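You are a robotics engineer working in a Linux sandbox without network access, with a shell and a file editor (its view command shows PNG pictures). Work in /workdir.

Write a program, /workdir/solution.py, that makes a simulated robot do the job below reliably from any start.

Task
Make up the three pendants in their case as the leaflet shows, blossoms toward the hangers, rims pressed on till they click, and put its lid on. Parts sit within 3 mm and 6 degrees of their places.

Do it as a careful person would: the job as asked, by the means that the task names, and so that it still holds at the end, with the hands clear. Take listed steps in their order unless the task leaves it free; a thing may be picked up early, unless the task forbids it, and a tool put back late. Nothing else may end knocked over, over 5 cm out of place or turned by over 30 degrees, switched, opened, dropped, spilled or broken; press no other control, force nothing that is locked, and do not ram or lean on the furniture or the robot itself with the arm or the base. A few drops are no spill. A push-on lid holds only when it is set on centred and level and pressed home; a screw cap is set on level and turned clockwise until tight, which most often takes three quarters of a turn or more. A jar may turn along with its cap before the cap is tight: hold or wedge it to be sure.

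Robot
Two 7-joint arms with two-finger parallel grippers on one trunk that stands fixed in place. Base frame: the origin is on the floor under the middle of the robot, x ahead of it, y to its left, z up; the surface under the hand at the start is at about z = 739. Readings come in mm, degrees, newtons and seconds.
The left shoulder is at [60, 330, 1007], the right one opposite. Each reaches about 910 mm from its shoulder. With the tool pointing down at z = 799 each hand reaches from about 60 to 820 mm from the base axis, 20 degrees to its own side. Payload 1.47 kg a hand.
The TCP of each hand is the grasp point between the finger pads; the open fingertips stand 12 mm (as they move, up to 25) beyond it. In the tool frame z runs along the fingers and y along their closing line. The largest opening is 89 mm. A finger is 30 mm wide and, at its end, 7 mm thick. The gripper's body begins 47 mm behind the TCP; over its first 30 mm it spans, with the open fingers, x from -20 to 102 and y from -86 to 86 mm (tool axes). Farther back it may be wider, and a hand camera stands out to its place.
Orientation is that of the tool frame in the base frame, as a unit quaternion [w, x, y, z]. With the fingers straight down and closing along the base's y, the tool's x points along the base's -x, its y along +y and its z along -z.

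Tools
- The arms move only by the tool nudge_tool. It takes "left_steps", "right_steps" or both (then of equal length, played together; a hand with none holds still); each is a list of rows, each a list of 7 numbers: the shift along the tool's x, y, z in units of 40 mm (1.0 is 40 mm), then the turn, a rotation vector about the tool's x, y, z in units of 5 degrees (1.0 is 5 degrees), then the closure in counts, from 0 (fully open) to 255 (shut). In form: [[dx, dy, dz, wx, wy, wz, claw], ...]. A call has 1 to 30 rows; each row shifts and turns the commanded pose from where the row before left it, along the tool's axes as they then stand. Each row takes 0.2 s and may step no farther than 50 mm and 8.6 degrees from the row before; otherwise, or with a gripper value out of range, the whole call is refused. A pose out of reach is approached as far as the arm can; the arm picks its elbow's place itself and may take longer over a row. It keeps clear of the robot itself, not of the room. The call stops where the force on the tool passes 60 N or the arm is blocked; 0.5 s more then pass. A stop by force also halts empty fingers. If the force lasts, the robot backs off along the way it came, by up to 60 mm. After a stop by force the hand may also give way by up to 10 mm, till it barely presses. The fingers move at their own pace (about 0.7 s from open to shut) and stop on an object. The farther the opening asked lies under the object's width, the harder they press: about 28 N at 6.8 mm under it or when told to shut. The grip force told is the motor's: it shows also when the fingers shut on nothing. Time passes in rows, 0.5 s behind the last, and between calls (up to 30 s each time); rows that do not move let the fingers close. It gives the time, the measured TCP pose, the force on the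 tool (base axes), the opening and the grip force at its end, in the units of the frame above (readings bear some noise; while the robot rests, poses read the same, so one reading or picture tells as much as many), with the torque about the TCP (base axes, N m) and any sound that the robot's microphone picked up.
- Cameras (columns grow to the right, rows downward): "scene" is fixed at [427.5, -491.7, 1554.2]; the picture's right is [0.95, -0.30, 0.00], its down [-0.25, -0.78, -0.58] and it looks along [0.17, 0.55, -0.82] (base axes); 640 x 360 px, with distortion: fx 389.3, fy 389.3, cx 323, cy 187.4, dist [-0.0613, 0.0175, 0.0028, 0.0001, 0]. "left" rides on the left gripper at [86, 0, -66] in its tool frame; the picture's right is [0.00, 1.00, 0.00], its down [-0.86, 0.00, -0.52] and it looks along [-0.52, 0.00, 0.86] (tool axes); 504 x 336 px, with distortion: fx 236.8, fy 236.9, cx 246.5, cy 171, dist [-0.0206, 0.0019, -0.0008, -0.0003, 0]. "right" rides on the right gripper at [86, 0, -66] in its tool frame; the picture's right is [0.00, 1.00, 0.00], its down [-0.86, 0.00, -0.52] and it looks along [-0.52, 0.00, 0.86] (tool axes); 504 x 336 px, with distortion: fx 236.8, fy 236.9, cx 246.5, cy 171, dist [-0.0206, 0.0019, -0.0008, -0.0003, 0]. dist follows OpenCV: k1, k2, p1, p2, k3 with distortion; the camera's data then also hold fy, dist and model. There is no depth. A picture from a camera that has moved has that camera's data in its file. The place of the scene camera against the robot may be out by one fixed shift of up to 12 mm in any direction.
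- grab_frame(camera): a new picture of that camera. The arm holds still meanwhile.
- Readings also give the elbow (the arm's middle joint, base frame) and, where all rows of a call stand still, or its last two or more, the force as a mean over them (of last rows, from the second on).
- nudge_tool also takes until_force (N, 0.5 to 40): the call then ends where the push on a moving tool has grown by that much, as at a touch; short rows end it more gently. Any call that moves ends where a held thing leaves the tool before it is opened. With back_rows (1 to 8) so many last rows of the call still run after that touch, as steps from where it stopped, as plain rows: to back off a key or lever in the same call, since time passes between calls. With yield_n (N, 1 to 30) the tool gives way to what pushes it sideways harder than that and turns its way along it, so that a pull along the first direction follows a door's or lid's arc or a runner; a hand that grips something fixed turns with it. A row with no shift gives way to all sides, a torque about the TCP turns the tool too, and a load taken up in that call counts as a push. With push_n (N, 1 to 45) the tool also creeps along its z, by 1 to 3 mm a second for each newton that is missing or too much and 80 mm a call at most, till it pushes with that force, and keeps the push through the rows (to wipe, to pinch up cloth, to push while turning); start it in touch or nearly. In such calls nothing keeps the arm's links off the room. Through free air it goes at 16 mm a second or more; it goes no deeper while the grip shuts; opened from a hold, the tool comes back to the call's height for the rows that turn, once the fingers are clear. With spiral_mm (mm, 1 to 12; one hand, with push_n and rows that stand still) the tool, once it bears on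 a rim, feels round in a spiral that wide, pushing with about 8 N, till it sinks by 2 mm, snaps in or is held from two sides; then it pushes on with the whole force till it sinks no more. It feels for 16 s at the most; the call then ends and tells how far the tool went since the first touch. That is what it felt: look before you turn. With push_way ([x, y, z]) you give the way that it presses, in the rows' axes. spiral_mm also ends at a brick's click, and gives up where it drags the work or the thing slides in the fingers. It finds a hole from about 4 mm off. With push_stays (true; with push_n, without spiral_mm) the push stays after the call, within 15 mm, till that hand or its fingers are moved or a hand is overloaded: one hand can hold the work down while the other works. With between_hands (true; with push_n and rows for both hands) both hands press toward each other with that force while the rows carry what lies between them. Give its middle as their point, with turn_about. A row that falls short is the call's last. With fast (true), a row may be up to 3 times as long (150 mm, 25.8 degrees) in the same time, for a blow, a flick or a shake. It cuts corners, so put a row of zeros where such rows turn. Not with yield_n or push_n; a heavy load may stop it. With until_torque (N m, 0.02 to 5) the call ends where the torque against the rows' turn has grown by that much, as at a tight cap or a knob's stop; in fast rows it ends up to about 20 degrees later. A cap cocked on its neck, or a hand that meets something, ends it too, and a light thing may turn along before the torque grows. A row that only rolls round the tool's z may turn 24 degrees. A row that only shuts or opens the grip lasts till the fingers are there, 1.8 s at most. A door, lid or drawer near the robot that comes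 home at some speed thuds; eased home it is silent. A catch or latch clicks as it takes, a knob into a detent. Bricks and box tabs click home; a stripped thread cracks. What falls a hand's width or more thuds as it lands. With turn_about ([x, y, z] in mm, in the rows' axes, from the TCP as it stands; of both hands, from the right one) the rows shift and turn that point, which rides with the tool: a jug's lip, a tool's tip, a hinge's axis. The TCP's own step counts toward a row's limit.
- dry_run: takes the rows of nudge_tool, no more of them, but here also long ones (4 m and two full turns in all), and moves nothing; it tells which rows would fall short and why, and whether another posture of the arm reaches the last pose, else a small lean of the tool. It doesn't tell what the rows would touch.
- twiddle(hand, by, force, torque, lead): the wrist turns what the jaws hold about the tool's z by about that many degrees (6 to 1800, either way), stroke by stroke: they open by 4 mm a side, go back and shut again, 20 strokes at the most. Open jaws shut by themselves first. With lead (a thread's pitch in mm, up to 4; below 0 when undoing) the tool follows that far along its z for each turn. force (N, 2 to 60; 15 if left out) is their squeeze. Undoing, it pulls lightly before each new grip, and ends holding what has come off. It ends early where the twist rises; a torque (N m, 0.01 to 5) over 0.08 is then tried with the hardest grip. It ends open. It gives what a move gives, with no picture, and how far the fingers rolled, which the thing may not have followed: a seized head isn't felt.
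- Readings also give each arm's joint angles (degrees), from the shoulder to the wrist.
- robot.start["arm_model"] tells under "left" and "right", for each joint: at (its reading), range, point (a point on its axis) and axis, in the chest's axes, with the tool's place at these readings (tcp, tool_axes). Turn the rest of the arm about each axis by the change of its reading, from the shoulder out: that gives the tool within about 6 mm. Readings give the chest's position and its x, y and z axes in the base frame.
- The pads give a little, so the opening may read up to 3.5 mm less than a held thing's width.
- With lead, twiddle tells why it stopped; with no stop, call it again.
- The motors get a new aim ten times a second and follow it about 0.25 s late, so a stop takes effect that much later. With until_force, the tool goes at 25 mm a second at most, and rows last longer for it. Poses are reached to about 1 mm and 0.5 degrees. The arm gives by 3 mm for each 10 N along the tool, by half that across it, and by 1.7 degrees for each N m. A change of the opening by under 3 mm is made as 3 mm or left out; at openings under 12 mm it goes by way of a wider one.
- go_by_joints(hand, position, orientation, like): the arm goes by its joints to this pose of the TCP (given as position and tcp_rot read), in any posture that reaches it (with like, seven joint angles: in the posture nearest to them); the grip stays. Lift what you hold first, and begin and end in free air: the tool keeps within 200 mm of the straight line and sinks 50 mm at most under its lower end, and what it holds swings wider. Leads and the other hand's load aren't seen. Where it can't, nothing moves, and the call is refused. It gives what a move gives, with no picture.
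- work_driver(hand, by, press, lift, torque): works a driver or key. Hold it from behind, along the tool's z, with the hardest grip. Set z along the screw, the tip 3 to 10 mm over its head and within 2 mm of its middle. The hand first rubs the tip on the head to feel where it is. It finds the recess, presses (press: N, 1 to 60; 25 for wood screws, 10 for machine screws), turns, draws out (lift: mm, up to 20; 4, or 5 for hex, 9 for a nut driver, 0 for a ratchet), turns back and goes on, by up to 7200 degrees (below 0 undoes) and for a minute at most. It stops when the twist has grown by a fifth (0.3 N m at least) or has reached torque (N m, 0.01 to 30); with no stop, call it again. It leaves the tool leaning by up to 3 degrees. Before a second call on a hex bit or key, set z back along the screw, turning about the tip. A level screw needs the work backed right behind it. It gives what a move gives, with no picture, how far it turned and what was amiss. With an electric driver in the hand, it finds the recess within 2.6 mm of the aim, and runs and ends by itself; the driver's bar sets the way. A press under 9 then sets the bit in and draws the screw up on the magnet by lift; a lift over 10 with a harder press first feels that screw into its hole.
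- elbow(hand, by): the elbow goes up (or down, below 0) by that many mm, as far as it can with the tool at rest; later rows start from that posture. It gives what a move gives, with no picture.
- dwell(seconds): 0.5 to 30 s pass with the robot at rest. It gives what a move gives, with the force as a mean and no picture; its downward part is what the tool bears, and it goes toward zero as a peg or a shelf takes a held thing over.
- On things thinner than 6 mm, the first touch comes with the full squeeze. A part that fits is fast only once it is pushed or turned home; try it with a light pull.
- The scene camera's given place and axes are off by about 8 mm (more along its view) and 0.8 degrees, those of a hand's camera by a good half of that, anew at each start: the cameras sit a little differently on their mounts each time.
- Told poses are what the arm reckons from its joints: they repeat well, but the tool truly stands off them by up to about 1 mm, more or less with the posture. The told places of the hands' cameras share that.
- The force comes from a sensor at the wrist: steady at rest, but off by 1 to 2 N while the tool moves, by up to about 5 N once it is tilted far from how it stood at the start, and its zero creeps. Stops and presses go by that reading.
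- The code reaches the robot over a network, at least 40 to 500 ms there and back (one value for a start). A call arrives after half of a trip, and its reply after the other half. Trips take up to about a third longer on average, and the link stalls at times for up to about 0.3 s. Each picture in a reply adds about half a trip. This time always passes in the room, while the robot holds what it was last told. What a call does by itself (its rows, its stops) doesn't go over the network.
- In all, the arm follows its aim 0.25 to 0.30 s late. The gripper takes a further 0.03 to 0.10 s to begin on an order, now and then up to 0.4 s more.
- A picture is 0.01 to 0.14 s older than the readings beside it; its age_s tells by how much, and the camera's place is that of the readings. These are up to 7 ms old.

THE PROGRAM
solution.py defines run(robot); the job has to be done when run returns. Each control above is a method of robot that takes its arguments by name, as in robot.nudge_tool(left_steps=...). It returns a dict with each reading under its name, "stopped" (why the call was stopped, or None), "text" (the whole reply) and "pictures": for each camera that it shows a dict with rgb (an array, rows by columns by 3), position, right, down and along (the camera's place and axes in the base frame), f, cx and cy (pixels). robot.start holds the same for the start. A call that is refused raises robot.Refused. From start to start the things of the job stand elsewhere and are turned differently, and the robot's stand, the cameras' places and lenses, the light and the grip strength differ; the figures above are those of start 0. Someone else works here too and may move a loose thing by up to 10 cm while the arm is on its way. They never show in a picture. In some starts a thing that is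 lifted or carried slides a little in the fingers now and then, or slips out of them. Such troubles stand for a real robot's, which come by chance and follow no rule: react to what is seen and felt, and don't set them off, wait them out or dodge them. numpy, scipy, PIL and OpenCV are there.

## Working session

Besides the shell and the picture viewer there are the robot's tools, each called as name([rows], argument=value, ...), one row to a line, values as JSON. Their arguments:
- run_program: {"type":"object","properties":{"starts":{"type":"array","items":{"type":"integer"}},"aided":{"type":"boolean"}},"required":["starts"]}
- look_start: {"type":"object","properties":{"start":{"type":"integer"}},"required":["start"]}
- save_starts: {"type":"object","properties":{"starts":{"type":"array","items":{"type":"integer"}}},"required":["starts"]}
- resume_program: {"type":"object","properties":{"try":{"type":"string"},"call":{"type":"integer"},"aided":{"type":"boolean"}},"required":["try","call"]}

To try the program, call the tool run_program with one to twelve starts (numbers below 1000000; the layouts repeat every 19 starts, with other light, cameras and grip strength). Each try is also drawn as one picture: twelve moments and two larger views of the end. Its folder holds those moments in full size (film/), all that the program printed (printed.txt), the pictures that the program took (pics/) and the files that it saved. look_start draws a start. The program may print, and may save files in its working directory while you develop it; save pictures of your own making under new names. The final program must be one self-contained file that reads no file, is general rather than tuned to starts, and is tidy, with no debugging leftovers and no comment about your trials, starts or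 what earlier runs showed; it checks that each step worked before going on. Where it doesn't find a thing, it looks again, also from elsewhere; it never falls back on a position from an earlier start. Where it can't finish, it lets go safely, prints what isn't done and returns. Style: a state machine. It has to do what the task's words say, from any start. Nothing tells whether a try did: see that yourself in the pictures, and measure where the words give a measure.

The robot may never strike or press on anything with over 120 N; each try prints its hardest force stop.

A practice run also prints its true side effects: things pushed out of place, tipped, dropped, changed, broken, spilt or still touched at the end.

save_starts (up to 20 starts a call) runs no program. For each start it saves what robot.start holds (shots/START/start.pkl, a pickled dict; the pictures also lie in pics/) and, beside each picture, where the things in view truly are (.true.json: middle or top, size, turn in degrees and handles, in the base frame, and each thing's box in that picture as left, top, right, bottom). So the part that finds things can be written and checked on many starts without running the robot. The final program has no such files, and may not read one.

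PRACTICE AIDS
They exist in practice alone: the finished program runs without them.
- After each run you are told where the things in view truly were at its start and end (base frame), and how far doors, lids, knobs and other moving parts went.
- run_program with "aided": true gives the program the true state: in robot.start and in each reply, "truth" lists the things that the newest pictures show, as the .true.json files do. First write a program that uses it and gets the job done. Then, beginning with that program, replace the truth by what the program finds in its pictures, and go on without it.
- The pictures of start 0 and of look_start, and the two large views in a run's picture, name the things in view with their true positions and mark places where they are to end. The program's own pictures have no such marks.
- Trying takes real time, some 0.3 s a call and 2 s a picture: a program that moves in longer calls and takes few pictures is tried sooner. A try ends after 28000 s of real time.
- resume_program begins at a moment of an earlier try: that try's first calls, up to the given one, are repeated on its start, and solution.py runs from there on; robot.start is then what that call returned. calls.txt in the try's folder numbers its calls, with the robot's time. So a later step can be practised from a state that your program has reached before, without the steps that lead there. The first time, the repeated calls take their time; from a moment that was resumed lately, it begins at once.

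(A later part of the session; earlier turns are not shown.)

```bash
cd /workdir/dev && sed -n 385,430p p1.py && cat p3.py
```

```text
        for body in [self.tool(box) for box in finger_boxes(self.opening)] + list(hidden_by):
            corners = np.clip(self.project(body), -3000, 3000).round().astype(np.int32)
            cv2.fillConvexPoly(covered, cv2.convexHull(corners), 1)
        covered[[0, 1, -2, -1]] = covered[:, [0, 1, -2, -1]] = 1
        return 1.0 - cv2.dilate(covered, np.ones((2 * margin + 1,) * 2, np.uint8)).astype(np.float32)

    def visible(self, edges, pose, free):
        """The edge samples in sight: rows, points, pixels, pixel normals, d pixel / d point."""
        points, normals = pose(edges[:, :3]), edges[:, 3:6] @ pose.R.T
        to_camera = self.camera.p - points
        facing = (to_camera * normals).sum(1) / length(to_camera)
        uv = self.project(points)
        seen = (edges[:, 6] == ALL) | (edges[:, 6] * facing > 0.03)
        seen &= lookup(free, uv[None], cv2.INTER_NEAREST)[0] > 0
        points, normals, uv = points[seen], normals[seen], uv[seen]
        slope = (self.project(points[:, None] + 0.1 * np.eye(3)) - uv[:, None]) / 0.1
        along = np.einsum("nk,nkj->nj", np.cross(pose.R[:, 2], normals), slope)
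        across = along[:, ::-1] * [-1, 1] / (length(along)[:, None] + 1e-9)
        across *= np.sign(np.einsum("nk,nkj,nj->n", normals, slope, across))[:, None]
        return edges[seen], points, uv, across, slope

    def marks(self, edges, pose, free, reach):
        """Find the picture's edge near each sample in sight, up to twice reach away (pixels).

        Gives points, pixels, pixel normals, d offset / d point, offsets and weights.
        """
        seen, points, uv, across, slope = self.visible(edges, pose, free)
        pull = np.einsum("nkj,nj->nk", slope, across)
        steps = np.arange(-2 * reach - 1, 2 * reach + 1.01, 0.5)
        line = uv[:, None] + steps[:, None] * across[:, None]
        rise = sum(lookup(g, line, cv2.INTER_CUBIC) * across[:, k, None, None]
                   for k, g in enumerate(self.gradient))
        strength = np.sqrt((rise ** 2).mean(2)) * (seen[:, 7:] * rise.sum(2) >= 0)
        weight = strength / (strength + 0.08 * lookup(self.brightness, uv[:, None]) + 1e-6)
        before, here, after = strength[:, :-2], strength[:, 1:-1], strength[:, 2:]
        weight, steps = weight[:, 1:-1] * ((here > before) & (here >= after)), steps[1:-1]
        peak = np.arange(len(uv)), (weight * np.exp(-0.5 * (steps / reach) ** 2)).argmax(1)
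        bend = np.minimum(before[peak] - 2 * here[peak] + after[peak], -1e-6)
        offset = steps[peak[1]] + np.clip((before - after)[peak] / bend, -1, 1) / 4
        return points, uv, across, pull, offset, weight[peak]

    def follow(self, field, points, normals, tangents, sides):
        """How well an edge field follows a model, for many poses of its samples at once."""
        camera = self.camera
        axes, rays = np.float32(camera.R), points - np.float32(camera.p)
        seen = sides * np.einsum("nmk,nmk->nm", rays, normals) <= 0


# ----------------------------------------------------------------- the table

@dataclass(eq=False)
class Thing:
    """A part or the lid. pose is None while it is not known where it lies;
    last is where the fingers had it, or went for it, last."""
    kind: str
    form: str = ""
    pose: Pose = None
    last: Pose = None
    overturned: bool = False
    clicked: bool = False
    done: bool = False

    def __str__(self):
        return f"{self.form} {self.kind}".strip()

    @property
    def outline(self):
        return LID if self.kind == "lid" else SHAPES[self.form].grown(BORDER[self.kind])

    @property
    def handle(self):
        """The outline that the fingers take."""
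        return KNOB if self.kind == "lid" else self.outline

    @property
    def top(self):
        return {"lid": LID_TOP, "glass": WALL_TOP["glass"] + DOME_RISE}.get(self.kind, 8.6)

    @property
    def wall_bottom(self):
        """An overturned glass rests on its dome."""
        return DOME_RISE if self.overturned and self.kind == "glass" else 0.0

    @property
    def period(self):
        """The turn after which its outline is the same again; 0 if it always is."""
        return SYMMETRY.get(self.form, 180)

    @property
    def has_heading(self):
        """Whether one can see how it is turned."""
        return self.form != "round" or self.kind == "setting" or self.kind == "glass" and not self.overturned

    def edges(self, seated=False, marks=True):
        """Its edge model; without marks, it is the same after a turn by the period."""
        if self.kind == "lid":
            return lid_edges(not seated)
        shape = SHAPES[self.form]
        rows = [underside_edges(self.kind, shape) if self.overturned else part_edges(self.kind, shape, seated)]
        if marks and self.kind == "setting":
            rows.append(eye_edges(shape, self.overturned))
        elif marks and str(self) == "round glass" and not self.overturned:
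            rows.append(rose_edges())
        return np.vstack(rows)


class Table:
    """What is known of the table and the things on it."""
    SEAT = {"setting": FELT_TOP, "glass": FELT_TOP + SETTING_FLOOR, "rim": FELT_TOP + 4.4,
            "lid": PLINTH_TOP + 0.6}

    def __init__(self, z):
        self.z, self.scale, self.case, self.clutter = z, 1.0, None, None
        self.lid = Thing("lid")
        self.parts = [Thing(kind, form) for kind in ("setting", "glass", "rim") for form in SHAPES]
        self.things = self.parts + [self.lid]

    def seat(self, thing):
        x, y = POCKETS.get(thing.form, (0, 0))
        return self.case @ Pose(np.array([x, y, self.SEAT[thing.kind]]) * self.scale)

    def edges(self, thing, seated=False, marks=True):
        return scaled(thing.edges(seated, marks), self.scale)

    def body(self, thing, pose):
        """Points whose hull encloses the thing."""
        return pose(thing.outline.grown(0.5).prism(0, thing.top) * self.scale)

    def placed_bodies(self):
        return [self.body(part, self.seat(part)) for part in self.parts if part.done]

    def gap(self, points, pose, outline, top=-np.inf):
        """How far points are clear of an upright solid."""
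        local = pose.inverse(points) / self.scale
        return np.maximum(outline.distance(local[..., :2]), local[..., 2] - top) * self.scale

    def solids(self, without=()):
        """Pose, outline and height of everything known that stands on the table."""
        def eye(setting):
            return Pose([0, (setting.outline.b + EYE_OFFSET) * self.scale, 0])
        found = []
        if "case" not in without:
            found += [(self.case, PLINTH, PLINTH_TOP), (self.case, FELT, FELT_TOP)]
            for setting in self.parts[:3]:
                found += [(self.seat(setting), SHAPES[setting.form].grown(MAT_BORDER), FENCE_TOP),
                          (self.seat(setting) @ eye(setting), EYE_HOLE, PIN_TOP)]
        for thing in self.things:
            pose = self.seat(thing) if thing.done else thing.pose
            if pose and thing not in without and not (thing.done and "case" in without):
                found.append((pose, thing.outline, thing.top))
                if thing.kind == "lid":
                    found.append((pose, KNOB.grown(4), KNOB_TOP))
                elif thing.kind == "setting":
                    found.append((pose @ eye(thing), EYE, EYE_TOP))
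        return found

    def room(self, places, without=()):
        """How far places on the table are from the nearest known thing."""
        return np.min([self.gap(places, pose, outline, np.inf) for pose, outline, _ in self.solids(without)], 0)

    def on_table(self, pose):
        return Pose.level([*pose.p[:2], self.z], pose.yaw)

    def lies_flat(self, pose):
        return pose.tilt < 5 and pose.p[2] < self.z + 2.5

    def in_seat(self, thing, pose):
        off = self.seat(thing).inverse @ pose
        turn = wrap(off.yaw, thing.period or 1e-6) if thing.kind in ("rim", "lid") else off.yaw
        return length(off.p[:2]) < 2.5 and abs(off.p[2]) < 2.0 and abs(turn) < 4.5 and off.tilt < 4.5

    def crowding(self, points, without=()):
        """A cost for points that come near a known thing, and more if they enter it."""
        gaps = np.array([self.gap(points, *solid).min() for solid in self.solids(without)])
        return (np.maximum(7 - gaps, 0) ** 2 / 4 + 20 * np.maximum(1 - gaps, 0)).sum()

    def hazard(self, points):
        """A cost for points that pass low over unknown things."""
        gaps = self.clutter.query(points[points[:, 2] < self.z + 108, :2])[0]
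        return 12 * (1 - gaps.min(initial=16) / 16)

    def note_clutter(self, cells):
        cells = at_height(cells, self.z)
        self.clutter = cKDTree(cells[self.room(cells) > 22, :2])

    def nearest_views(self, views, point, count=3):
        seeing = [view for view in views if view.plan(point[None, None], 60.0)[1][0, 0] > 0]
        return sorted(seeing, key=lambda view: length(view.camera.p - point))[:count]

    def read_marks(self, thing, pose, views):
        """How well the flower, eye or groove shows that this face of a part has, and the pose
        turned to suit. A face without a mark gets what the other face's mark has to beat."""
        shape, turn = SHAPES.get(thing.form), 0
        if thing.kind == "setting":
            edges = scaled(eye_edges(shape, thing.overturned), self.scale)
            score, turn = read_eye(edges, pose, views, thing.period)
        elif thing.kind == "glass" and not thing.overturned:
            score, turn = read_flower(shape, pose, self.scale, views, thing.period)
        elif thing.kind == "rim" and thing.overturned:
            score = agreement(scaled(groove_edges(shape), self.scale), pose, views)[0]
        else:
            score = 0.15 if thing.kind == "glass" else 0.4
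        return score, pose.turned(turn)

    def locate(self, thing, pose, views, radius, slack, seated=False):
        """Search for a thing near a pose and fit it; slack is as for fit."""
        edges, turn = self.edges(thing, seated), slack[3] * thing.has_heading
        step = 0.5 if thing is self.lid else 2.0
        _, pose = search(edges, pose, views, radius, 0.7, np.arange(-turn, turn + 0.1, step))
        return fit(edges, pose, views, (*slack[:3], turn), (1.5, 1, 1))

    def identify(self, place, views, radius):
        """For each part, how well it explains what lies at a place, and its pose if so."""
        parts = [replace(part, overturned=False) for part in self.parts]
        found, shown = [], {"setting": 0.0, "glass": 0.0}
        for part in parts:
            edges = self.edges(part, marks=False)
            _, pose = search(edges, Pose(place), views, radius, 0.8, np.arange(0, part.period or 1, 8))
            score, pose = fit(edges, pose, views, (3, 0.3, 0, 10 if part.period else 0), (1.5, 1, 1))
            found.append((score, pose))
        for kind in shown:
            i = max((i for i, part in enumerate(parts) if part.kind == kind), key=lambda i: found[i][0])
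            shown[kind], pose = self.read_marks(parts[i], found[i][1], views)
            found[i] = found[i][0], pose
        flower, eye = np.clip(shown["glass"] / 0.4, 0, 1), np.clip(shown["setting"] / 0.15 - 0.8, 0, 1)
        trust = {"glass": 0.3 + 0.7 * flower, "setting": (0.8 + 0.3 * eye) * (1 - 0.5 * flower),
                 "rim": (1.2 - 0.4 * eye) * (1 - 0.5 * flower)}
        return [(score * trust[part.kind], pose) for part, (score, pose) in zip(parts, found)]

    def can_lie(self, thing, pose):
        """Whether a thing could lie at this pose: on something, and not inside of it."""
        rings = (0, -6, -12) if thing.kind in ("setting", "glass") else (0, -2)
        xy = np.vstack([thing.outline.grown(d).sample(3.0)[0] for d in rings])

        def gap(height):
            points = pose(at_height(xy, height) * self.scale)
            return min(points[:, 2].min() - self.z - 2,
                       *(self.gap(points, *solid).min() for solid in self.solids([thing])))
        return gap(0.0) < 3.5 and gap(5.0 + thing.wall_bottom) > -1.5

    def read_face(self, thing, rough, views, flat):
        """Fit a thing with either face up. Gives a score, the pose and whether it lies upside down."""
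        is_lid, readings = thing is self.lid, []
        give = (0.3, 0) if flat else (3, 10)
        for overturned in [False] if is_lid else [False, True]:
            face = replace(thing, overturned=overturned)
            pose = self.on_table(rough) if flat else rough @ Pose([0, 0, -face.wall_bottom])
            _, pose = fit(self.edges(face, is_lid, False), pose, views, (3, *give, 10 * bool(face.period)))
            readings.append((*self.read_marks(face, pose, views), face))
        _, pose, face = best(readings)
        score, pose = fit(self.edges(face, is_lid), pose, views, (1, *give, 5 * face.has_heading), (1.5, 1))
        score *= credit(pose.R) * (0.87 if face.overturned else 1) * (1.1 if flat else 1)
        self.dbg.append((score, pose, face, [r[0] for r in readings], self.can_lie(face, pose)))
        return score * self.can_lie(face, pose), pose, face.overturned

    def hunt(self, thing, around, views, random):
        """Search for a thing in any attitude around a pose; gives what read_face gives."""
        edges = self.edges(replace(thing, overturned=False), thing is self.lid, False)
        poses = roam(edges, self.on_table(around), views, 80, 38, random)
        return best([self.read_face(thing, pose, views, False) for pose in poses]
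                    + [self.read_face(thing, pose, views, True) for pose in poses if pose.p[2] < self.z + 8])

    def find_case(self, views):
        """Tells whether the case was found in a survey's views."""
        found = [(0.0, None)]
        for pose in TableMap(views, self.z).cases():
            outline = pose(FELT.prism(FELT_TOP, FELT_TOP))[None]
            view = max(views, key=lambda v: v.plan(outline, 62.0)[1].sum())
            found += [sight_case(pose.turned(turn), view, 12) for turn in (0, 180)]
        score, pose = best(found)
        if score > 0.35:
            self.case = self.on_table(pose)
        return score > 0.35

    def find_things(self, views):
        """Find the lid and the parts that lie on the bare table in a survey's views."""
        chart, found = TableMap(views, self.z), [(0.25, None)]
        for pose in chart.lids():
            near = self.nearest_views(views, pose.p)
            if near and length(pose.p - self.case.p) > 60:
                edges = self.edges(self.lid)
                _, pose = search(edges, pose, near, 12, 1.5, np.arange(-5, 5.1, 1))
                found.append(fit(edges, pose, near, (5, 0.5, 0, 3)))
        self.lid.pose = best(found)[1]
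        loose, readings = [i for i, part in enumerate(self.parts) if not part.done], []
        places = [place for place in chart.rings() if self.gap(place, self.case, PLINTH, np.inf) > 8]
        for place in places[:len(loose) + 6 if loose else 0]:
            near = self.nearest_views(views, place)
            if near:
                readings.append(self.identify(place, near, 6.4))
        for i in loose:
            self.parts[i].pose = None
        scores = np.array([[reading[i][0] for i in loose] for reading in readings])
        for row, column in zip(*linear_sum_assignment(-scores.reshape(len(readings), len(loose)))):
            part = self.parts[loose[column]]
            if scores[row, column] > (0.45 if part.last else 0.25):
                part.pose = readings[row][loose[column]][1]
        self.note_clutter(chart.clutter())
        for part in self.parts:
            if part.pose and part.last and not part.done:  # it may have fallen on its other face
                part.pose, part.last = None, part.pose


# ------------------------------------------------------------------ planning

@dataclass
class Plan:
    """grip is the tool's pose in the thing's frame. The thing goes to its seat, turned by
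    turn, or, if spot is given, first to that pose on the table, or is turned over there."""
    arm: Arm
    grip: Pose
    width: float
    turn: float = 0.0
    spot: Pose = None
    turn_over: bool = False


class Planner:
    """Chooses the arm and the grip."""
    SPARE_OPENING = 9.0
    LOW_PITCH = 60
    PITCHES = (0, -10, 10, -18, 18, 25, 32, 39, 45)

    def __init__(self, table, arms):
        self.table, self.arms = table, arms

    def floor(self, thing, grip):
        """How high over the thing's underside the open fingers come to rest."""
        over_eye = thing.kind == "setting" and abs(wrap(grip.yaw, 180)) < 60
        return (LID_TOP if thing.kind == "lid" else EYE_TOP * over_eye) * self.table.scale

    def grips(self, thing, pitches, heights, any_side):
        """Ways to hold a thing: a cost, the tool's pose in its frame, and the width between the pads.

        heights: how far over its underside the fingers' lowest corner may stand.
        """
        across = thing.kind == "setting" or thing.form == "oval"
        step = 90 if across or thing.form == "square" else 15
        for yaw in range(90, 450, 180 if across and not any_side else step):
            width = thing.handle.width(yaw + 90) * self.table.scale
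            eye_hidden = str(thing) == "round setting" and yaw == 90 and not any_side
            price = 30 * eye_hidden + 4 * across * (abs(wrap(yaw, 180)) < 70)
            for pitch in pitches:
                grip = Pose.tool([0, 0, 0], yaw, pitch)
                edge = np.interp(abs(pitch), [0, 10, 25, 45], [0, 6, 11.5, 15])
                middle = grip([-np.sign(pitch) * edge, 0, fingertip(width)])
                grip = grip.moved(at_height(-middle[:2], -lowest_tip(grip, width)))
                lowest = self.floor(thing, grip) + (2.5 if thing.kind == "lid" else 0.6)
                for height in {max(height, lowest) for height in heights}:
                    yield price + abs(pitch) / 8 + (height - lowest) ** 2 / 2 * any_side, grip.raised(height), width

    def cost(self, arm, tool, width, without):
        """What speaks against standing at this pose with the fingers around a thing."""
        overreach, roll = max(arm.overreach(tool), arm.overreach(tool.raised(50))), abs(arm.roll(tool))
        if overreach > 0 or roll > 160:
            return np.inf
        points = tool(hand_points(width + self.SPARE_OPENING))
        heights = points[:, 2] - self.table.z
        low = 5 * max(20 - heights[48:].min(), 0) + 30 * max(-0.5 - heights.min(), 0)
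        points = np.r_[points, tool(hand_points(width)[:48:6])]
        return (max(overreach + 30, 0) / 10 + roll / 100 + max(roll - 120, 0) / 8 + low + tool.tilt / 20
                + self.table.crowding(points, without) + self.table.hazard(points))

    def picks(self, thing, pose, grips):
        """The plans for taking a thing at this pose, with their costs, cheapest first."""
        found = [(price + self.cost(arm, pose @ grip, width, [thing]), Plan(arm, grip, width))
                 for price, grip, width in grips for arm in self.arms]
        return sorted((entry for entry in found if entry[0] < np.inf), key=lambda entry: entry[0])

    def righting(self, thing, pose):
        """The cheapest way to turn a part over where it lies.

        The arm needs it well out and straight ahead of the hand; a setting's eye has to swing upward.
        """
        found = [(-np.inf, None)]
        for _, grip, width in self.grips(thing, [self.LOW_PITCH], [0.8], thing.kind != "setting"):
            first = pose @ grip
            second = Pose.tool(pose.p + [0, 0, 19], first.yaw, self.LOW_PITCH - 90) @ Pose([12, 0, -21])
            for arm in self.arms:
                aside = abs(wrap(first.yaw - arm.outward(pose.p)))
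                far_out = length((pose.p - arm.shoulder)[:2]) > 500 + aside * 1.5
                if far_out and aside < 70 and (thing.kind != "setting" or grip.yaw > 0):
                    cost = sum(self.cost(arm, tool, width, [thing]) for tool in (first, second))
                    found.append((-cost, Plan(arm, grip, width, spot=pose, turn_over=True)))
        score, plan = best(found)
        return -score, plan

    def direct(self, thing, pose):
        """The cheapest way from this pose straight to the seat, with its cost."""
        if thing.overturned:
            return self.righting(thing, pose)
        turns = range(0, 360, thing.period or 30) if thing.kind in ("rim", "lid") else [0]
        grips = self.grips(thing, self.PITCHES if thing.kind == "lid" else [0], [FENCE_TOP + 0.2], False)
        seat, found = self.table.seat(thing), [(-np.inf, None)]
        for cost, plan in self.picks(thing, pose, grips):
            if cost < -best(found)[0]:
                found += [(-cost - self.cost(plan.arm, seat.turned(t) @ plan.grip, plan.width, [thing, "case"]),
                           Plan(plan.arm, plan.grip, plan.width, t)) for t in turns]
        score, plan = best(found)
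        return -score, plan

    def free_spots(self, thing):
        """Places on the bare table, with nothing unknown between them and the case, and their costs."""
        table = self.table
        spots = at_height(grid(np.arange(380, 720, 25), np.arange(-300, 301, 25)), table.z).reshape(-1, 3)
        ways = np.linspace(table.case.p, spots, 20)[..., :2]
        room = np.minimum(table.room(spots, [thing]), table.clutter.query(ways)[0].min(0)) - thing.outline.a
        costs = np.maximum(45 - room, 0) / 4 + 3 * np.maximum(12 - room, 0) + length(spots - thing.pose.p) / 60
        return [(costs[i], spots[i]) for i in np.argsort(costs)[:100]]

    def fetch(self, thing):
        """The cheapest way to a spot on the table from which the thing can go on."""
        heights = [0.8] if self.table.lies_flat(thing.pose) else [1.5, 3.3, 5.2]
        picks = self.picks(thing, thing.pose, self.grips(thing, self.PITCHES, heights, True))
        found = [(-np.inf, None)]
        for (cost, plan), (price, place) in product(picks[:1], self.free_spots(thing)):
            for roll in (0, -35, 35, -70, 70, -105, 105, -140, 140):
                spot = Pose.level(place, plan.arm.outward(place) + roll - plan.grip.yaw)
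                total = cost + price
                if total + 3 < -best(found)[0]:
                    total += self.cost(plan.arm, spot @ plan.grip, plan.width, [thing])
                if total + 3 < -best(found)[0]:
                    total += min(self.direct(thing, spot)[0], 100 - abs(roll) / 10)
                    found.append((-total, Plan(plan.arm, plan.grip, plan.width, spot=spot)))
        score, plan = best(found)
        return -score, plan

    def choose(self, thing):
        """What does not lie flat and handy on the table is first put there."""
        cost, plan = self.direct(thing, thing.pose) if self.table.lies_flat(thing.pose) else (np.inf, None)
        if cost > 20:
            other_cost, other = self.fetch(thing)
            if other_cost + 12 < cost:
                plan = other
        if plan is None:
            raise Setback(f"the {thing} is out of reach")
        return plan
```

```bash
cd /workdir/dev && cat p4.py
```

```text
# --------------------------------------------------------- the state machine

class State(enum.Enum):
    SURVEY = enum.auto()
    CALIBRATE = enum.auto()
    FIND = enum.auto()
    CHOOSE = enum.auto()
    LOOK = enum.auto()
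    PICK = enum.auto()
    SET_DOWN = enum.auto()
    TURN_OVER = enum.auto()
    AIM = enum.auto()
    INSERT = enum.auto()
    PRESS = enum.auto()
    CHECK = enum.auto()
    RECOVER = enum.auto()
    HUNT = enum.auto()
    FINISH = enum.auto()
    END = enum.auto()


class Job:
    """Each state is a method of that name, which gives the next state or raises a Setback."""
    MOST_SETBACKS, MOST_ROUNDS = 24, 120
    LOOK_OPENING = 66.0
    # Where the TCP stands for the survey: x, and y toward the arm's own side.
    SURVEY = ((370, 340), (540, 340), (710, 340), (710, 110), (540, 110), (370, 110))
    # Views for the calibration: wrist roll, pitch, and the case's middle in the tool frame.
    CALIBRATION = ((0, 0, (20, 0, 130)), (0, 0, (10, 45, 72)), (0, 0, (10, -45, 72)),
                   (0, 28, (0, 0, 100)), (60, 0, (25, 0, 72)), (120, 0, (25, 0, 72)),
                   (120, -22, (10, 0, 80)), (-60, 20, (10, 0, 100)), (-120, 0, (25, 0, 72)),
                   (-120, -22, (10, 0, 80)))
    # How far over its seat a thing first meets what it goes into.
    ENTRY = {"setting": 4.0, "glass": 4.8, "rim": 4.2, "lid": 6.6}
    # How far over its seat a thing may stand in the fingers once it has gone in.
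    PROUD = {"setting": 2.0, "glass": 3.2, "rim": 2.9, "lid": 3.0}

    def __init__(self, robot):
        self.robot, readings = robot, dict(robot.start)
        self.arms = [Arm(robot, name, readings) for name in ("left", "right")]
        self.table = Table(739.0)
        self.planner = Planner(self.table, self.arms)
        self.sightings = {arm: [] for arm in self.arms}
        self.calibrated = self.surveyed = False
        self.views, self.setbacks, self.random = [], [], np.random.default_rng(0)
        self.rounds = self.vain_hunts = 0
        self.arm = self.thing = self.plan = self.held = self.goal = None

    def run(self):
        state = State.SURVEY
        while state is not State.END:
            try:
                state = getattr(self, state.name.lower())()
            except (Setback, self.robot.Refused) as setback:
                print(f"{state.name.lower()}: {setback}")
                self.setbacks.append(setback)
                hopeless = state is State.FINISH or len(self.setbacks) > self.MOST_SETBACKS + 3
                state = State.END if hopeless else State.RECOVER
        undone = [str(thing) for thing in self.table.things if not thing.done]
        print("Not done: " + ", ".join(undone) if undone else "The pendants are made up and the lid is on.")

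    # ---- moves that several states use

    def park(self, arm):
        """Up, and out of the other arm's way."""
        place = np.array([330, 470 * arm.side, self.table.z + 240])
        if length(arm.pose.p - place) > 20:
            arm.claw = arm.counts(self.LOOK_OPENING)
            if arm.pose.p[2] < self.table.z + 180:
                arm.move(arm.in_reach(arm.aim.at_z(self.table.z + 190)), leeway=60.0)
            arm.swing(Pose.tool(place, arm.outward(place)))

    def take_turn(self, arm):
        for other in self.arms:
            if other is not arm or arm.contorted:
                self.park(other)
        self.arm = arm

    def travel(self, goal):
        """Up, across and down again, no higher than what lies between demands."""
        table, arm, options = self.table, self.arm, []
        points = hand_points(arm.opening if self.held else max(arm.opening, self.LOOK_OPENING))
        if self.held:
            points = np.r_[points, table.body(self.thing, self.held)]
        footprint = cKDTree(np.r_[arm.aim(points), goal(points)][:, :2])
        for height in (20, 45, 60, 115, 160):
            ends = [arm.in_reach(pose.raised(max(table.z + height - pose(points)[:, 2].min(), 0)))
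                    for pose in (arm.aim, goal)]
            swept = np.vstack([pose(points) for pose in arm.line(*ends, 12.0)])
            risk = (table.crowding(swept, [self.thing] if self.held else [])
                    + table.hazard(swept[footprint.query(swept[:, :2])[0] > 20]))
            options.append((-risk - height / 40, ends))
        arm.move(*best(options)[1], goal, step=30.0 if self.held else 45.0, leeway=20.0)

    def lookout(self, tool, point, height):
        """A pose over tool, with the fingertips this high, from which the camera looks down on a point."""
        pose = tool.raised(height - lowest_tip(tool, self.LOOK_OPENING))
        off = at_height((point - pose([86, 0, -66]))[:2], 0)
        return self.arm.in_reach(pose.moved(off * max(1 - 52 / length(off), 0)))

    def look_from(self, *poses):
        self.arm.move(*map(self.arm.in_reach, poses), leeway=50.0)
        return self.arm.look()

    def refind_case(self, views, hidden_by=()):
        """Bring the case's pose up to date from close views; tells whether they show it."""
        table = self.table
        edges, hidden = scaled(case_edges(), table.scale), table.placed_bodies() + list(hidden_by)
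        found = []
        for radius, step, turns in ((10, 1.0, np.arange(-5, 5.1)), (104, 1.6, (0,))):
            _, pose = search(edges, table.case.at_z(table.z), views, radius, step, turns, hidden_by)
            score, pose = fit(edges, pose, views, (3, 0.5, 0, 2), hidden_by=hidden)
            found.append((score - 0.08 * len(found), pose))
        score, pose = best(found)
        if score > 0.27:
            table.case = pose
        return score > 0.27

    def refind_held(self, view):
        """Measure how the thing sits in the fingers."""
        thing, table = self.thing, self.table
        score, pose = table.locate(thing, view.tool @ self.held, [view], 2.8, (2, 0.3, 0.5, 6),
                                   seated=thing is table.lid)
        if score < 0.2:
            raise Setback(f"the {thing} does not sit right in the fingers")
        self.held = view.tool.inverse @ pose

    def release(self):
        arm, self.held = self.arm, None
        arm.grip(arm.opening + 8)
        arm.lift(24)

    def needs_pressing(self):
        """Whether the thing is a rim that has not been heard to click yet."""
        for arm in self.arms:
            self.thing.clicked |= "snap" in arm.heard
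            arm.heard = ""
        return self.thing.kind == "rim" and not self.thing.clicked

    # ---- states

    def survey(self):
        """Pictures of the whole table, each time from slightly different places."""
        shift = at_height(self.random.uniform(-25, 25, 2), 0) * bool(self.setbacks)
        self.views = []
        for arm in self.arms:
            self.take_turn(arm)
            self.park(arm)
            arm.claw = arm.counts(0)
            for x, y in self.SURVEY:
                place = np.array([x, y * arm.side, self.table.z + 175]) + shift
                self.views.append(self.look_from(Pose.tool(place, 180, 15)))
        if not self.table.find_case(self.views):
            raise Missing("the case was not found")
        return State.FIND if self.calibrated else State.CALIBRATE

    def calibrate(self):
        """See the case from all round with each camera; that also gives table height and scale."""
        table = self.table
        for arm in [arm for arm in self.arms[::-1] if not self.sightings[arm]]:
            self.take_turn(arm)
            arm.claw = arm.counts(0)
            series, middle = [], table.case([0, 0, FELT_TOP])
            for roll, pitch, where in self.CALIBRATION:
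                pose = Pose.tool(middle, arm.outward(middle) + roll * arm.side, pitch)
                pose = pose @ Pose(np.negative(where))
                view = self.look_from(*([] if series else [pose.at_z(table.z + 175)]), pose)
                score, pose = sight_case(table.case, view, 100)
                if score < 0.3 or length((pose.p - table.case.p)[:2]) > 28:
                    raise Missing("the case is not where it was")
                series.append((view, pose))
            self.sightings[arm] = series
        table.z, table.scale, error = calibrate(list(self.sightings.values()))
        if error > 1.0:
            self.sightings = {arm: [] for arm in self.arms}
            raise Missing("the views of the case disagree")
        self.calibrated = True
        view, _ = self.sightings[self.arm][-2]
        table.case = table.case.at_z(table.z)
        self.refind_case([view])
        return State.FIND

    def find(self):
        self.table.find_things(self.views)
        self.surveyed = True
        return State.CHOOSE

    def choose(self):
        """First what has gone astray, then the next thing in the leaflet's order."""
        waiting = [thing for thing in self.table.things if not thing.done]
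        self.rounds += 1
        if not waiting or len(self.setbacks) >= self.MOST_SETBACKS or self.rounds > self.MOST_ROUNDS:
            return State.FINISH
        if not self.surveyed:
            return State.SURVEY
        astray = [t for t in waiting if t.last and not (t.pose and self.table.lies_flat(t.pose))]
        ready = astray or [t for t in waiting if t.kind == waiting[0].kind and t.pose]
        if not ready:
            raise Missing(f"the {waiting[0]} was not found")
        self.thing = ready[len(self.setbacks) // 3 % len(ready)]
        if not self.thing.pose:
            return State.HUNT
        self.plan = self.planner.choose(self.thing)
        return State.LOOK

    def look(self):
        """A close look at the thing, from over its grip."""
        table, thing, plan = self.table, self.thing, self.plan
        self.take_turn(plan.arm)
        self.arm.claw = self.arm.counts(self.LOOK_OPENING)
        top = table.body(thing, thing.pose)[:, 2].max()
        height = max(table.z + 55, top + (55 if thing is table.lid else 25))
        self.travel(self.lookout(thing.pose @ plan.grip, thing.pose.p, height))
        view, expected = self.arm.look(), thing.pose
        if not table.lies_flat(expected):
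            score, pose = table.locate(thing, expected, [view], 2.1, (1.5, 0.7, 1, 2), thing is table.lid)
        elif thing is table.lid or thing.overturned:
            score, pose = table.locate(thing, expected, [view], 6.3, (3, 0.3, 0, 4))
        else:
            readings = table.identify(expected.p, [view], 4.8)
            score, pose = readings[table.parts.index(thing)]
            rival, seen, its_pose = best((s, part, p) for part, (s, p) in zip(table.parts, readings)
                                         if part is thing or not part.last)
            if seen is not thing and rival > 0.3 and not thing.last:
                thing.pose, seen.pose = seen.pose, its_pose
                return State.CHOOSE
            _, pose = table.locate(thing, pose, [view], 0.7, (1, 0.3, 0, 6))
        if score < 0.28:
            raise Setback(f"the {thing} is not where it was")
        if thing.kind in ("rim", "lid"):
            turn = (expected.inverse @ pose).yaw
            pose = pose.turned(wrap(turn, thing.period or 1e-6) - turn)
        thing.pose = pose
        return State.PICK if abs(wrap(pose.yaw - expected.yaw)) < 15 else State.CHOOSE

    def pick(self):
        """On the bare table the height is found by touch, elsewhere the pictures tell it."""
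        table, thing, plan, arm = self.table, self.thing, self.plan, self.arm
        tool, opening = thing.pose @ plan.grip, plan.width + Planner.SPARE_OPENING
        up, thing.last = thing.pose.R[:, 2], thing.pose
        spare = lowest_tip(plan.grip, opening) - self.planner.floor(thing, plan.grip)
        arm.claw = arm.counts(opening)
        over = tool.moved(up * ((KNOB_TOP - LID_TOP if thing is table.lid else thing.top) + 4.5 - spare))
        arm.move(over.at_z(max(arm.aim.p[2] - 15, over.p[2])), over, step=20.0)
        flat = table.lies_flat(thing.pose)
        touched = arm.touch(tool.raised(-spare - 3.5) if flat else tool)
        error = (arm.pose.p - tool.p) @ up + spare * flat
        if error > 3.5:
            raise Setback(f"the fingers met something over the {thing}")
        arm.move(tool.moved(up * (error if flat else (error + 1) * touched)))
        arm.grip(0)
        if abs(arm.opening - plan.width) > (6.0 if plan.spot else 3.5):
            raise Setback(f"the fingers did not close on the {thing}")
        self.held = arm.pose.inverse @ thing.pose
        self.held = self.held.moved([0, -self.held.p[1], 0])
        arm.move(arm.aim.moved(up * 6), arm.aim.moved(up * 6).raised(14), step=8.0)
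        if plan.spot:
            return State.TURN_OVER if plan.turn_over else State.SET_DOWN
        self.refind_held(arm.look())
        return State.AIM

    def set_down(self):
        """Leave the thing on the table, where it can be taken with a better grip."""
        table, thing, arm, tool = self.table, self.thing, self.arm, self.plan.spot @ self.held.inverse
        self.travel(tool.raised(20))
        arm.move(tool.raised(12), step=10.0)
        arm.touch(tool.raised(-4))
        thing.last = table.on_table(arm.pose @ self.held)
        thing.pose = thing.last if table.lies_flat(thing.pose) and not thing.overturned else None
        self.release()
        return State.CHOOSE

    def turn_over(self):
        """Stand an overturned part on its edge, take it anew, and lay it down on its other face."""
        table, thing, plan, arm = self.table, self.thing, self.plan, self.arm
        hand, yaw = Pose(-self.held([0, 0, thing.top - 4])), arm.aim.yaw
        radius = thing.outline.width(plan.grip.yaw) * table.scale / 2
        pitches = Planner.LOW_PITCH - np.arange(0, 91, 6)

        def tool(height, pitch):
            return Pose.tool(thing.pose.p + [0, 0, height], yaw, pitch) @ hand
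        arm.move(*[tool(radius + 10, pitch) for pitch in pitches])
        arm.touch(tool(radius - 4, pitches[-1]), 2.5)
        arm.grip(arm.opening + 6)
        arm.move(*[tool(radius + 2, pitch) for pitch in pitches[::-1]], tool(radius - 2, pitches[0]))
        arm.grip(0)
        if abs(arm.opening - plan.width) > 6:
            raise Slip(f"the {thing} did not stay on its edge")
        arm.move(*[tool(radius + 8, pitch) for pitch in pitches[:-2]])
        arm.touch(tool(0, pitches[-3]))
        thing.pose = None
        self.release()
        return State.CHOOSE

    def aim(self):
        """Carry the thing to beside its seat, and see both in one picture."""
        table, thing, arm = self.table, self.thing, self.arm
        for _ in range(3):
            seat = table.seat(thing)
            tool = seat.turned(self.plan.turn) @ self.held.inverse
            hover = tool.raised(table.z + FELT_TOP + 32 - seat.p[2])
            off = at_height((seat.p - hover([86, 0, -66]))[:2], 0)
            if thing is table.lid:
                way = rotation(z=hover.yaw) @ [1, 0, 0]
                self.travel(arm.in_reach(hover.moved(way * 85)))
            else:
                self.travel(arm.in_reach(hover.moved(off * (1 - 40 / length(off)))))
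            view = arm.look()
            self.refind_held(view)
            hidden = [table.body(thing, view.tool @ self.held)]
            if not self.refind_case([view], hidden):
                raise Missing("the case is not where it was")
            if length(table.seat(thing).p - seat.p) < 10:
                break
        self.goal = table.seat(thing)
        if thing.kind in ("glass", "rim"):
            setting = table.parts[list(SHAPES).index(thing.form)]
            edges = table.edges(setting, seated=True)
            _, pose = fit(edges, table.seat(setting), [view], (1, 0.1, 0, 2), (1.5, 1, 1), hidden)
            if length(pose.p - table.seat(setting).p) < 2:
                self.goal = Pose(pose.at_z(self.goal.p[2]).p, (pose if thing.period else self.goal).R)
        return State.INSERT

    def insert(self):
        """Lower the thing by feel; if it lands on an edge, feel round until it goes in."""
        thing, arm = self.thing, self.arm
        tool = self.goal.turned(self.plan.turn) @ self.held.inverse
        over, proud = tool.raised(self.ENTRY[thing.kind] + 3), tool.p[2] + self.PROUD[thing.kind]
        arm.move(over.at_z(arm.aim.p[2]), over.raised(4), over, step=15.0)
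        arm.touch(tool.raised(-4))
        arm.press(8)
        if arm.pose.p[2] > proud:
            arm.feel_round()
        elif self.needs_pressing() or thing.kind == "lid":
            arm.press(25 if thing.kind == "rim" else 15)
        thing.last = self.goal
        self.release()
        return State.PRESS if self.needs_pressing() else State.CHECK

    def press(self):
        """Press a rim home with both fingertips, the second time more briskly."""
        table, thing, plan = self.table, self.thing, self.plan
        self.take_turn(plan.arm)
        arm, opening = self.arm, plan.width - 10
        tool = Pose.tool(thing.last([0, 0, thing.top * table.scale + fingertip(opening)]),
                         (table.seat(thing).turned(plan.turn) @ plan.grip).yaw)
        arm.claw = arm.counts(opening)
        for step in (2.0, 5.0):
            arm.move(tool.raised(max(arm.aim.p[2] - tool.p[2], 10)), tool.raised(7), step=10.0)
            arm.touch(tool.raised(-4))
            arm.press(40, step)
            arm.lift(20)
            if not self.needs_pressing():
                return State.CHECK
        raise Setback(f"the {thing} did not click")

    def check(self):
        """See from two sides that the thing sits in its place."""
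        table, thing, arm = self.table, self.thing, self.arm
        arm.claw = arm.counts(self.LOOK_OPENING)
        middle = self.lookout(arm.aim, thing.last.p, table.z + (95 if thing is table.lid else 62))
        views = [self.look_from(middle @ Pose([0, side, 0])) for side in (-32, 32)]
        self.refind_case(views, [] if thing is table.lid else [table.body(thing, thing.last)])
        seat = table.seat(thing).turned(self.plan.turn)
        score, thing.pose = table.locate(thing, seat, views, 2.8, (2, 2, 3, 8), seated=True)
        if score < 0.3 or not table.in_seat(thing, thing.pose):
            raise Setback(f"the {thing} does not seem to sit in its place")
        thing.done = True
        return State.CHOOSE

    def recover(self):
        """Get clear. What is still held goes back on the table, what is not has to be looked for."""
        arm, thing, setback = self.arm, self.thing, self.setbacks[-1]
        if isinstance(setback, Missing) or not (thing and thing.last):
            self.surveyed = False
        if self.held:
            thing.last = arm.pose @ self.held
            if arm.opening > 8 and not isinstance(setback, Slip):
                if not self.plan.spot:
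                    self.plan.spot = thing.pose
                    arm.lift(24)
                    return State.SET_DOWN
                arm.touch(arm.aim.raised(self.table.z - thing.last.p[2]))
        if thing and not thing.done:
            thing.pose = None
        self.release()
        return State.CHOOSE

    def hunt(self):
        """Look from all round at the place where a thing was lost."""
        table, thing = self.table, self.thing
        around = thing.last.moved(at_height(self.random.uniform(-35, 35, 2), 0) * min(self.vain_hunts, 3))
        place = around.p
        self.take_turn(min(self.arms, key=lambda arm: length(arm.shoulder - place) - 60 * (arm is self.arm)))
        arm, views = self.arm, []
        arm.claw = arm.counts(self.LOOK_OPENING)
        tall = thing is table.lid or table.clutter.query(place[:2])[0] < 110
        for roll in np.array([-105, -35, 35, 105]) * np.copysign(1, -arm.roll(arm.aim)):
            tool = Pose.tool(place, arm.outward(place) + roll + self.random.uniform(-10, 10), 12)
            self.travel(self.lookout(tool, place, table.z + (110 if tall else 70)))
            views.append(arm.look())
        if table.gap(place, table.case, PLINTH, np.inf) < 30:
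            self.refind_case(views)
        score, pose, overturned = table.hunt(thing, around, views, self.random)
        if score < (0.3 if self.vain_hunts else 0.38):
            self.vain_hunts += 1
            raise Missing(f"the {thing} is not where it was lost")
        self.vain_hunts = 0
        thing.pose, thing.overturned = table.on_table(pose) if table.lies_flat(pose) else pose, overturned
        if table.in_seat(thing, pose) and not overturned:
            thing.last = Pose(pose.p)
            if self.needs_pressing():
                return State.PRESS
            thing.done = True
        return State.CHOOSE

    def finish(self):
        for arm in self.arms:
            self.park(arm)
        return State.END


def run(robot):
    Job(robot).run()
```

```bash
cd /workdir/dev && cat dbg.py inject.py flip.py ht.py hd.py ed.py; ls /workdir/runs | tail -8
```

```text
# ======== development instrumentation
import pickle, time, traceback, builtins
LOG = open('log.txt', 'w'); SHOTS = []; TRUTH = {}; CTX = {'state': '', 'job': None, 'calls': 0}
def log(*a):
    LOG.write(' '.join(str(x) for x in a) + '\n'); LOG.flush()
def r1(x, n=1): return np.round(np.asarray(x, float), n).tolist()
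def print(*a): builtins.print(*a); log('PRINT', *a)
def tname(t): return 'glazed case lid' if t.kind == 'lid' else f"{t.form} " + dict(setting='brass setting', glass='picture glass', rim='bronze rim')[t.kind]
def terr(t, pose):
    q = TRUTH.get(tname(t))
    if not q or pose is None: return None
    d = pose([0, 6.2 * (t.kind == 'setting'), q['size'][2] / 2]) - q['centre']
    return r1(d[:2]), r1(d[2] if q['tilt'] > 2 else pose.p[2] - q['foot_top_z'][0]), r1(wrap(pose.yaw - q['yaw'], 360 if t.kind in ('setting', 'glass') else t.period or 1e-3)), 'tilt', r1(pose.tilt), q['tilt']
class Spy:
    def __init__(s, r): s.r, s.start, s.Refused = r, r.start, r.Refused
    def __getattr__(s, n):
        def f(**k):
            o = getattr(s.r, n)(**k); CTX['calls'] += 1
            for t in o.get('truth') or []: TRUTH[t['name']] = t
            if n != 'grab_frame':
                h = k.get('hand') or ('left' if 'left_steps' in k else 'right')
                opt = {a: b for a, b in k.items() if a in ('until_force', 'push_n', 'spiral_mm')}
                known = ('stopped', 'text', 'clock', 'pictures', 'truth', 'chest')
                extra = {a: b for a, b in o.items() if not a.startswith(known + ('left', 'right'))}
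                log('   ', CTX['calls'], o['clock'], n[:2], h[0], len(k.get(h + '_steps', [])), opt or '', o[h + '_position'], 'F', o[h + '_wrist_force'], ('T', o[h + '_torque']) if opt else '', 'w', o[h + '_grip_width'], 'q', [round(a) for a in o[h + '_joint angles']], (o['stopped'] or '')[:150], extra or '')
                if o.get('heard'): log('      HEARD', o['heard'])
            return o
        return f
_look = Arm.look
def look(self):
    v = _look(self); j = CTX['job']
    SHOTS.append(dict(v.picture, rgb=cv2.imencode('.png', np.asarray(v.picture['rgb']))[1], tag=CTX['state'], thing=str(j.thing), done=[t.done for t in j.table.things], hand=self.name, p=v.tool.p, R=v.tool.R, width=v.opening, mount=self.mount, held=j.held and (j.held.p, j.held.R), last=j.thing and j.thing.last and (j.thing.last.p, j.thing.last.R), poses=[t.pose and (t.pose.p, t.pose.R) for t in j.table.things], truth=list(TRUTH.values()), z=j.table.z, scale=j.table.scale, case=j.table.case and (j.table.case.p, j.table.case.R)))
    log('    shot', len(SHOTS) - 1)
    return v
Arm.look = look
_fit = fit
def fit(edges, pose, views, slack, *a, **k):
    s, p = _fit(edges, pose, views, slack, *a, **k)
    import sys
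    who = sys._getframe(1).f_code.co_name
    if who == 'locate': who = sys._getframe(2).f_code.co_name
    if who not in ('identify', 'sight_case', '<genexpr>', 'read_face'): log('    fit', who, round(s, 2), r1(p.p, 2), 'yaw', r1(p.yaw), 'tilt', r1(p.tilt), 'moved', r1(p.p - pose.p, 2), r1(wrap(p.yaw - pose.yaw)))
    return s, p
_sight = sight_case
def sight_case(*a):
    s, p = _sight(*a); log('    sight', round(s, 2), r1(p.p), r1(p.yaw)); return s, p
_cal = calibrate
def calibrate(series):
    o = _cal(series); log('    calib', r1(o, 3), [r1(s[0][0].mount, 2) for s in series]); return o
_ident = Table.identify
def identify(self, place, views, radius):
    o = _ident(self, place, views, radius); log('    ident', r1(place, 0), ' '.join('%s%s%2d' % (p.kind[0], p.form[0], 100 * s) for p, (s, _) in zip(self.parts, o))); return o
Table.identify = identify
Table.dbg = []
_th = Table.hunt
def thunt(self, t, *a):
    o = _th(self, t, *a); log('    SCORE hunt', round(o[0], 2), 'over' * o[2], terr(t, o[1])); return o
Table.hunt = thunt
def wrap_state(name):
    f = getattr(Job, name)
    def g(self):
        CTX['state'], CTX['job'] = name, self; t0 = time.process_time()
        log('==', name, self.thing)
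        o = f(self); t = self.thing
        if name == 'find':
            for x in self.table.things: log('    found', x, x.done, terr(x, x.pose))
        if name == 'choose' and o is State.LOOK:
            p = self.plan; log('    plan', t, p.arm.name, 'roll', round(p.arm.roll(t.pose @ p.grip)), 'grip', round(p.grip.yaw), 'tilt', round(p.grip.tilt), 'h', r1(lowest_tip(p.grip, p.width)), 'cost', r1(self.planner.cost(p.arm, t.pose @ p.grip, p.width, [t])), 'turn', p.turn, 'spot', p.spot and r1(p.spot.p, 0), 'FLIP' * p.turn_over)
        if name in ('look', 'check'): log('    ERR', name, t, terr(t, t.pose))
        if name in ('pick', 'aim'): log('    ERR held', t, terr(t, self.arm.pose @ self.held), r1(self.held.p, 2))
        if name == 'hunt': log('    HUNT', t, 'h', r1(t.pose.p[2] - self.table.z), 'in case', r1(self.table.case.inverse(t.pose.p)), 'from last', r1(length((t.pose.p - t.last.p)[:2])), 'done', t.done)
        if name == 'check' and t.pose:
            d = self.table.seat(t).turned(self.plan.turn).inverse @ t.pose; log('    REL', r1(d.p), r1(wrap(d.yaw)), 'tilt', r1(d.tilt))
        if name == 'aim': log('    goal', r1(self.goal.p, 2), 'tool', r1((self.goal.turned(self.plan.turn) @ self.held.inverse).p, 2))
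        if name == 'check' and TRUTH.get('pendant case') and TRUTH.get(tname(t)):
            c = TRUTH['pendant case']; self.table.case, keep = Pose.level([*c['centre'][:2], c['foot_top_z'][0]], c['yaw']), self.table.case
            log('    TRUE seat-minus-thing', t, terr(t, self.table.seat(t)), TRUTH[tname(t)]['foot_top_z'], 'case', c['centre'], c['yaw']); self.table.case = keep
        if time.process_time() - t0 > 3: log('    cpu', round(time.process_time() - t0, 1))
        return o
    setattr(Job, name, g)
for s_ in State:
    if s_ is not State.END: wrap_state(s_.name.lower())
def run(robot):
    try: Job(Spy(robot)).run()
    except Exception: print(traceback.format_exc()[-900:])
    for k in range(0, len(SHOTS), 80): pickle.dump(SHOTS[k:k + 80], open('shots%d.pkl' % (k // 80), 'wb'))


DROPS = {}; _ins = Job.insert; _ga = Spy.__getattr__
def ga(s, n):
    f = _ga(s, n)
    def g(**k):
        if CTX.get('drop'):
            CTX['drop'] = False
            for r in (k.get('left_steps') or k['right_steps'])[-3:]: r[6] = max(0, 255 - int(255 * (CTX['job'].arm.opening + 14) / 88.8))
        return f(**k)
    return g
Spy.__getattr__ = ga
def insert(self):
    t, arm, tb = self.thing, self.arm, self.table
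    g = CTX.setdefault('rng', np.random.default_rng(int(abs(tb.z * 1000 + tb.scale * 1e5))))
    if str(t) in DROPS: return _ins(self)
    DROPS[str(t)] = 1
    tool = self.goal.turned(self.plan.turn) @ self.held.inverse
    if g.random() < 0.35: to = tool.moved([*g.normal(0, 4, 2), g.uniform(14, 28)]); arm.move(to.at_z(arm.aim.p[2]))
    else: to = arm.in_reach(tool.moved([*g.uniform(-55, 55, 2), 0]).at_z(arm.aim.p[2]))
    CTX['drop'] = True; w = arm.opening
    try: arm.move(to, step=25.0)
    finally: arm.claw = arm.counts(w + 14); log('DROP', t)
    raise Slip('injected')
Job.insert = insert


_choose = Job.choose; _lookst = Job.look; _hunt = Job.hunt; FL = []
def choose(self):
    tb = self.table
    if self.thing and self.thing.pose is None and not CTX.get('hunted'): CTX['hunted'] = True; return State.HUNT
    CTX['hunted'] = False
    w = [t for t in tb.parts if str(t) not in FL and t.pose]
    if not w or len(self.setbacks) > 12: return State.FINISH
    t = self.thing = w[0]; t.overturned = True
    try: p = self.plan = self.planner.choose(t)
    finally: t.overturned = False
    log('    plan', t, p.arm.name, 'roll', round(p.arm.roll(t.pose @ p.grip)), 'grip', round(p.grip.yaw), 'tilt', round(p.grip.tilt), p.turn_over, r1(p.spot.p))
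    if p.turn_over: FL.append(str(t))
    return State.LOOK
Job.choose = choose
from hd import *
import time
from multiprocessing import Pool
def f(i):
    h=R[i]; T,t=h['T'],h['th']; T.dbg=[]; t.pose=None; V=[mk(s) for s in h['S']]; t0=time.time()
    sc,p,ov=T.hunt(t,V,np.random.default_rng(0)); o=[];seen=[]
    for s,q,face,m,ok in sorted(T.dbg,key=lambda e:-e[0]):
        if any(length(q.p-x)<6 and ok==k for x,k in seen): continue
        seen.append((q.p,ok)); e=terr(face,q,h['q'])
        o.append(f"{'*' if length(e[:2])<14 else ''}{'' if ok else 'X'}{s*100:.0f}{'v' if face.overturned else ''} m{'/'.join('%d'%(100*x) for x in m)} h{q.p[2]-T.z:.0f} t{q.tilt:.0f}")
    return f"{h['name'][9:]:7s}{str(t):14s} t{h['q']['tilt']:<3d} "+' | '.join(o[:4])
if __name__=='__main__':
    cv2.setNumThreads(1)
    R=distinct(sum((hunts(d) for d in sys.argv[1:]),[])); t0=time.time()
    with Pool(2) as p: print('\n'.join(p.map(f,range(len(R)))))
    print((time.time()-t0)*2/len(R))
from cm import *
def hunts(d):
    S=load(d); out=[];cur=[]
    for i,s in enumerate(S):
        if s['tag']=='hunt':
            cur.append(i)
            if len(cur)==4: out.append(cur); cur=[]
        else: cur=[]
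    R=[]
    for ids in out:
        s=S[ids[-1]]; nx=S[min(ids[-1]+1,len(S)-1)]
        T=Table(s['z']); T.scale=s['scale']; T.case=Pose(*nx['case'])
        for t,dn,p in zip(T.things,s['done'],s['poses']): t.done=dn; t.pose=p and Pose(*p)
        th=next(t for t in T.things if str(t)==s['thing']); th.last=Pose(*s['last'])
        q=next(q for q in s['truth'] if q['name']==tn(th))
        R.append(dict(name=f'{d}:{ids[0]}',T=T,th=th,q=q,S=[S[i] for i in ids]))
    return R
def terr(t,pose,q):
    d = pose([0, 6.2 * (t.kind == 'setting'), q['size'][2] / 2]) - q['centre']
    return np.r_[d, wrap(pose.yaw - q['yaw'], 360 if t.kind in ('setting', 'glass') else t.period or 1e-3), pose.tilt-q['tilt']].round(1)
def distinct(R):
    o=[];seen=set()
    for h in R:
        k=(h['name'].split(':')[0],str(h['th']),tuple(h['q']['centre']))
        if k not in seen: seen.add(k); o.append(h)
    return o
if __name__=='__main__':
    R=distinct(sum((hunts(d) for d in sys.argv[1:]),[])); ims=[]
    for h in R:
        v=mk(h['S'][1]); im=cv2.resize(crop(v,Pose(h['q']['centre']),r=60 if h['th'].kind!='lid' else 140),(280,280),interpolation=cv2.INTER_AREA)
        cv2.putText(im,f"{h['name'][9:]} {h['th']} t{h['q']['tilt']}",(2,274),0,0.45,(0,255,255),1); ims.append(im)
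    mosaic(ims,5,'../view/a.png')
def rep(f,a,b,n=1):
    s=open(f).read(); assert s.count(a)==n,(f,s.count(a),a[:80]); open(f,'w').write(s.replace(a,b))
def between(f,a,b,new):
    s=open(f).read(); assert s.count(a)==1,(f,s.count(a),a); i=s.index(a); j=s.index(b,i+1) if b else len(s); open(f,'w').write(s[:i]+new+s[j:])
011_start11
011_start12
013_start13
013_start15
014_start11
014_start12
014_start16
014_start17
```

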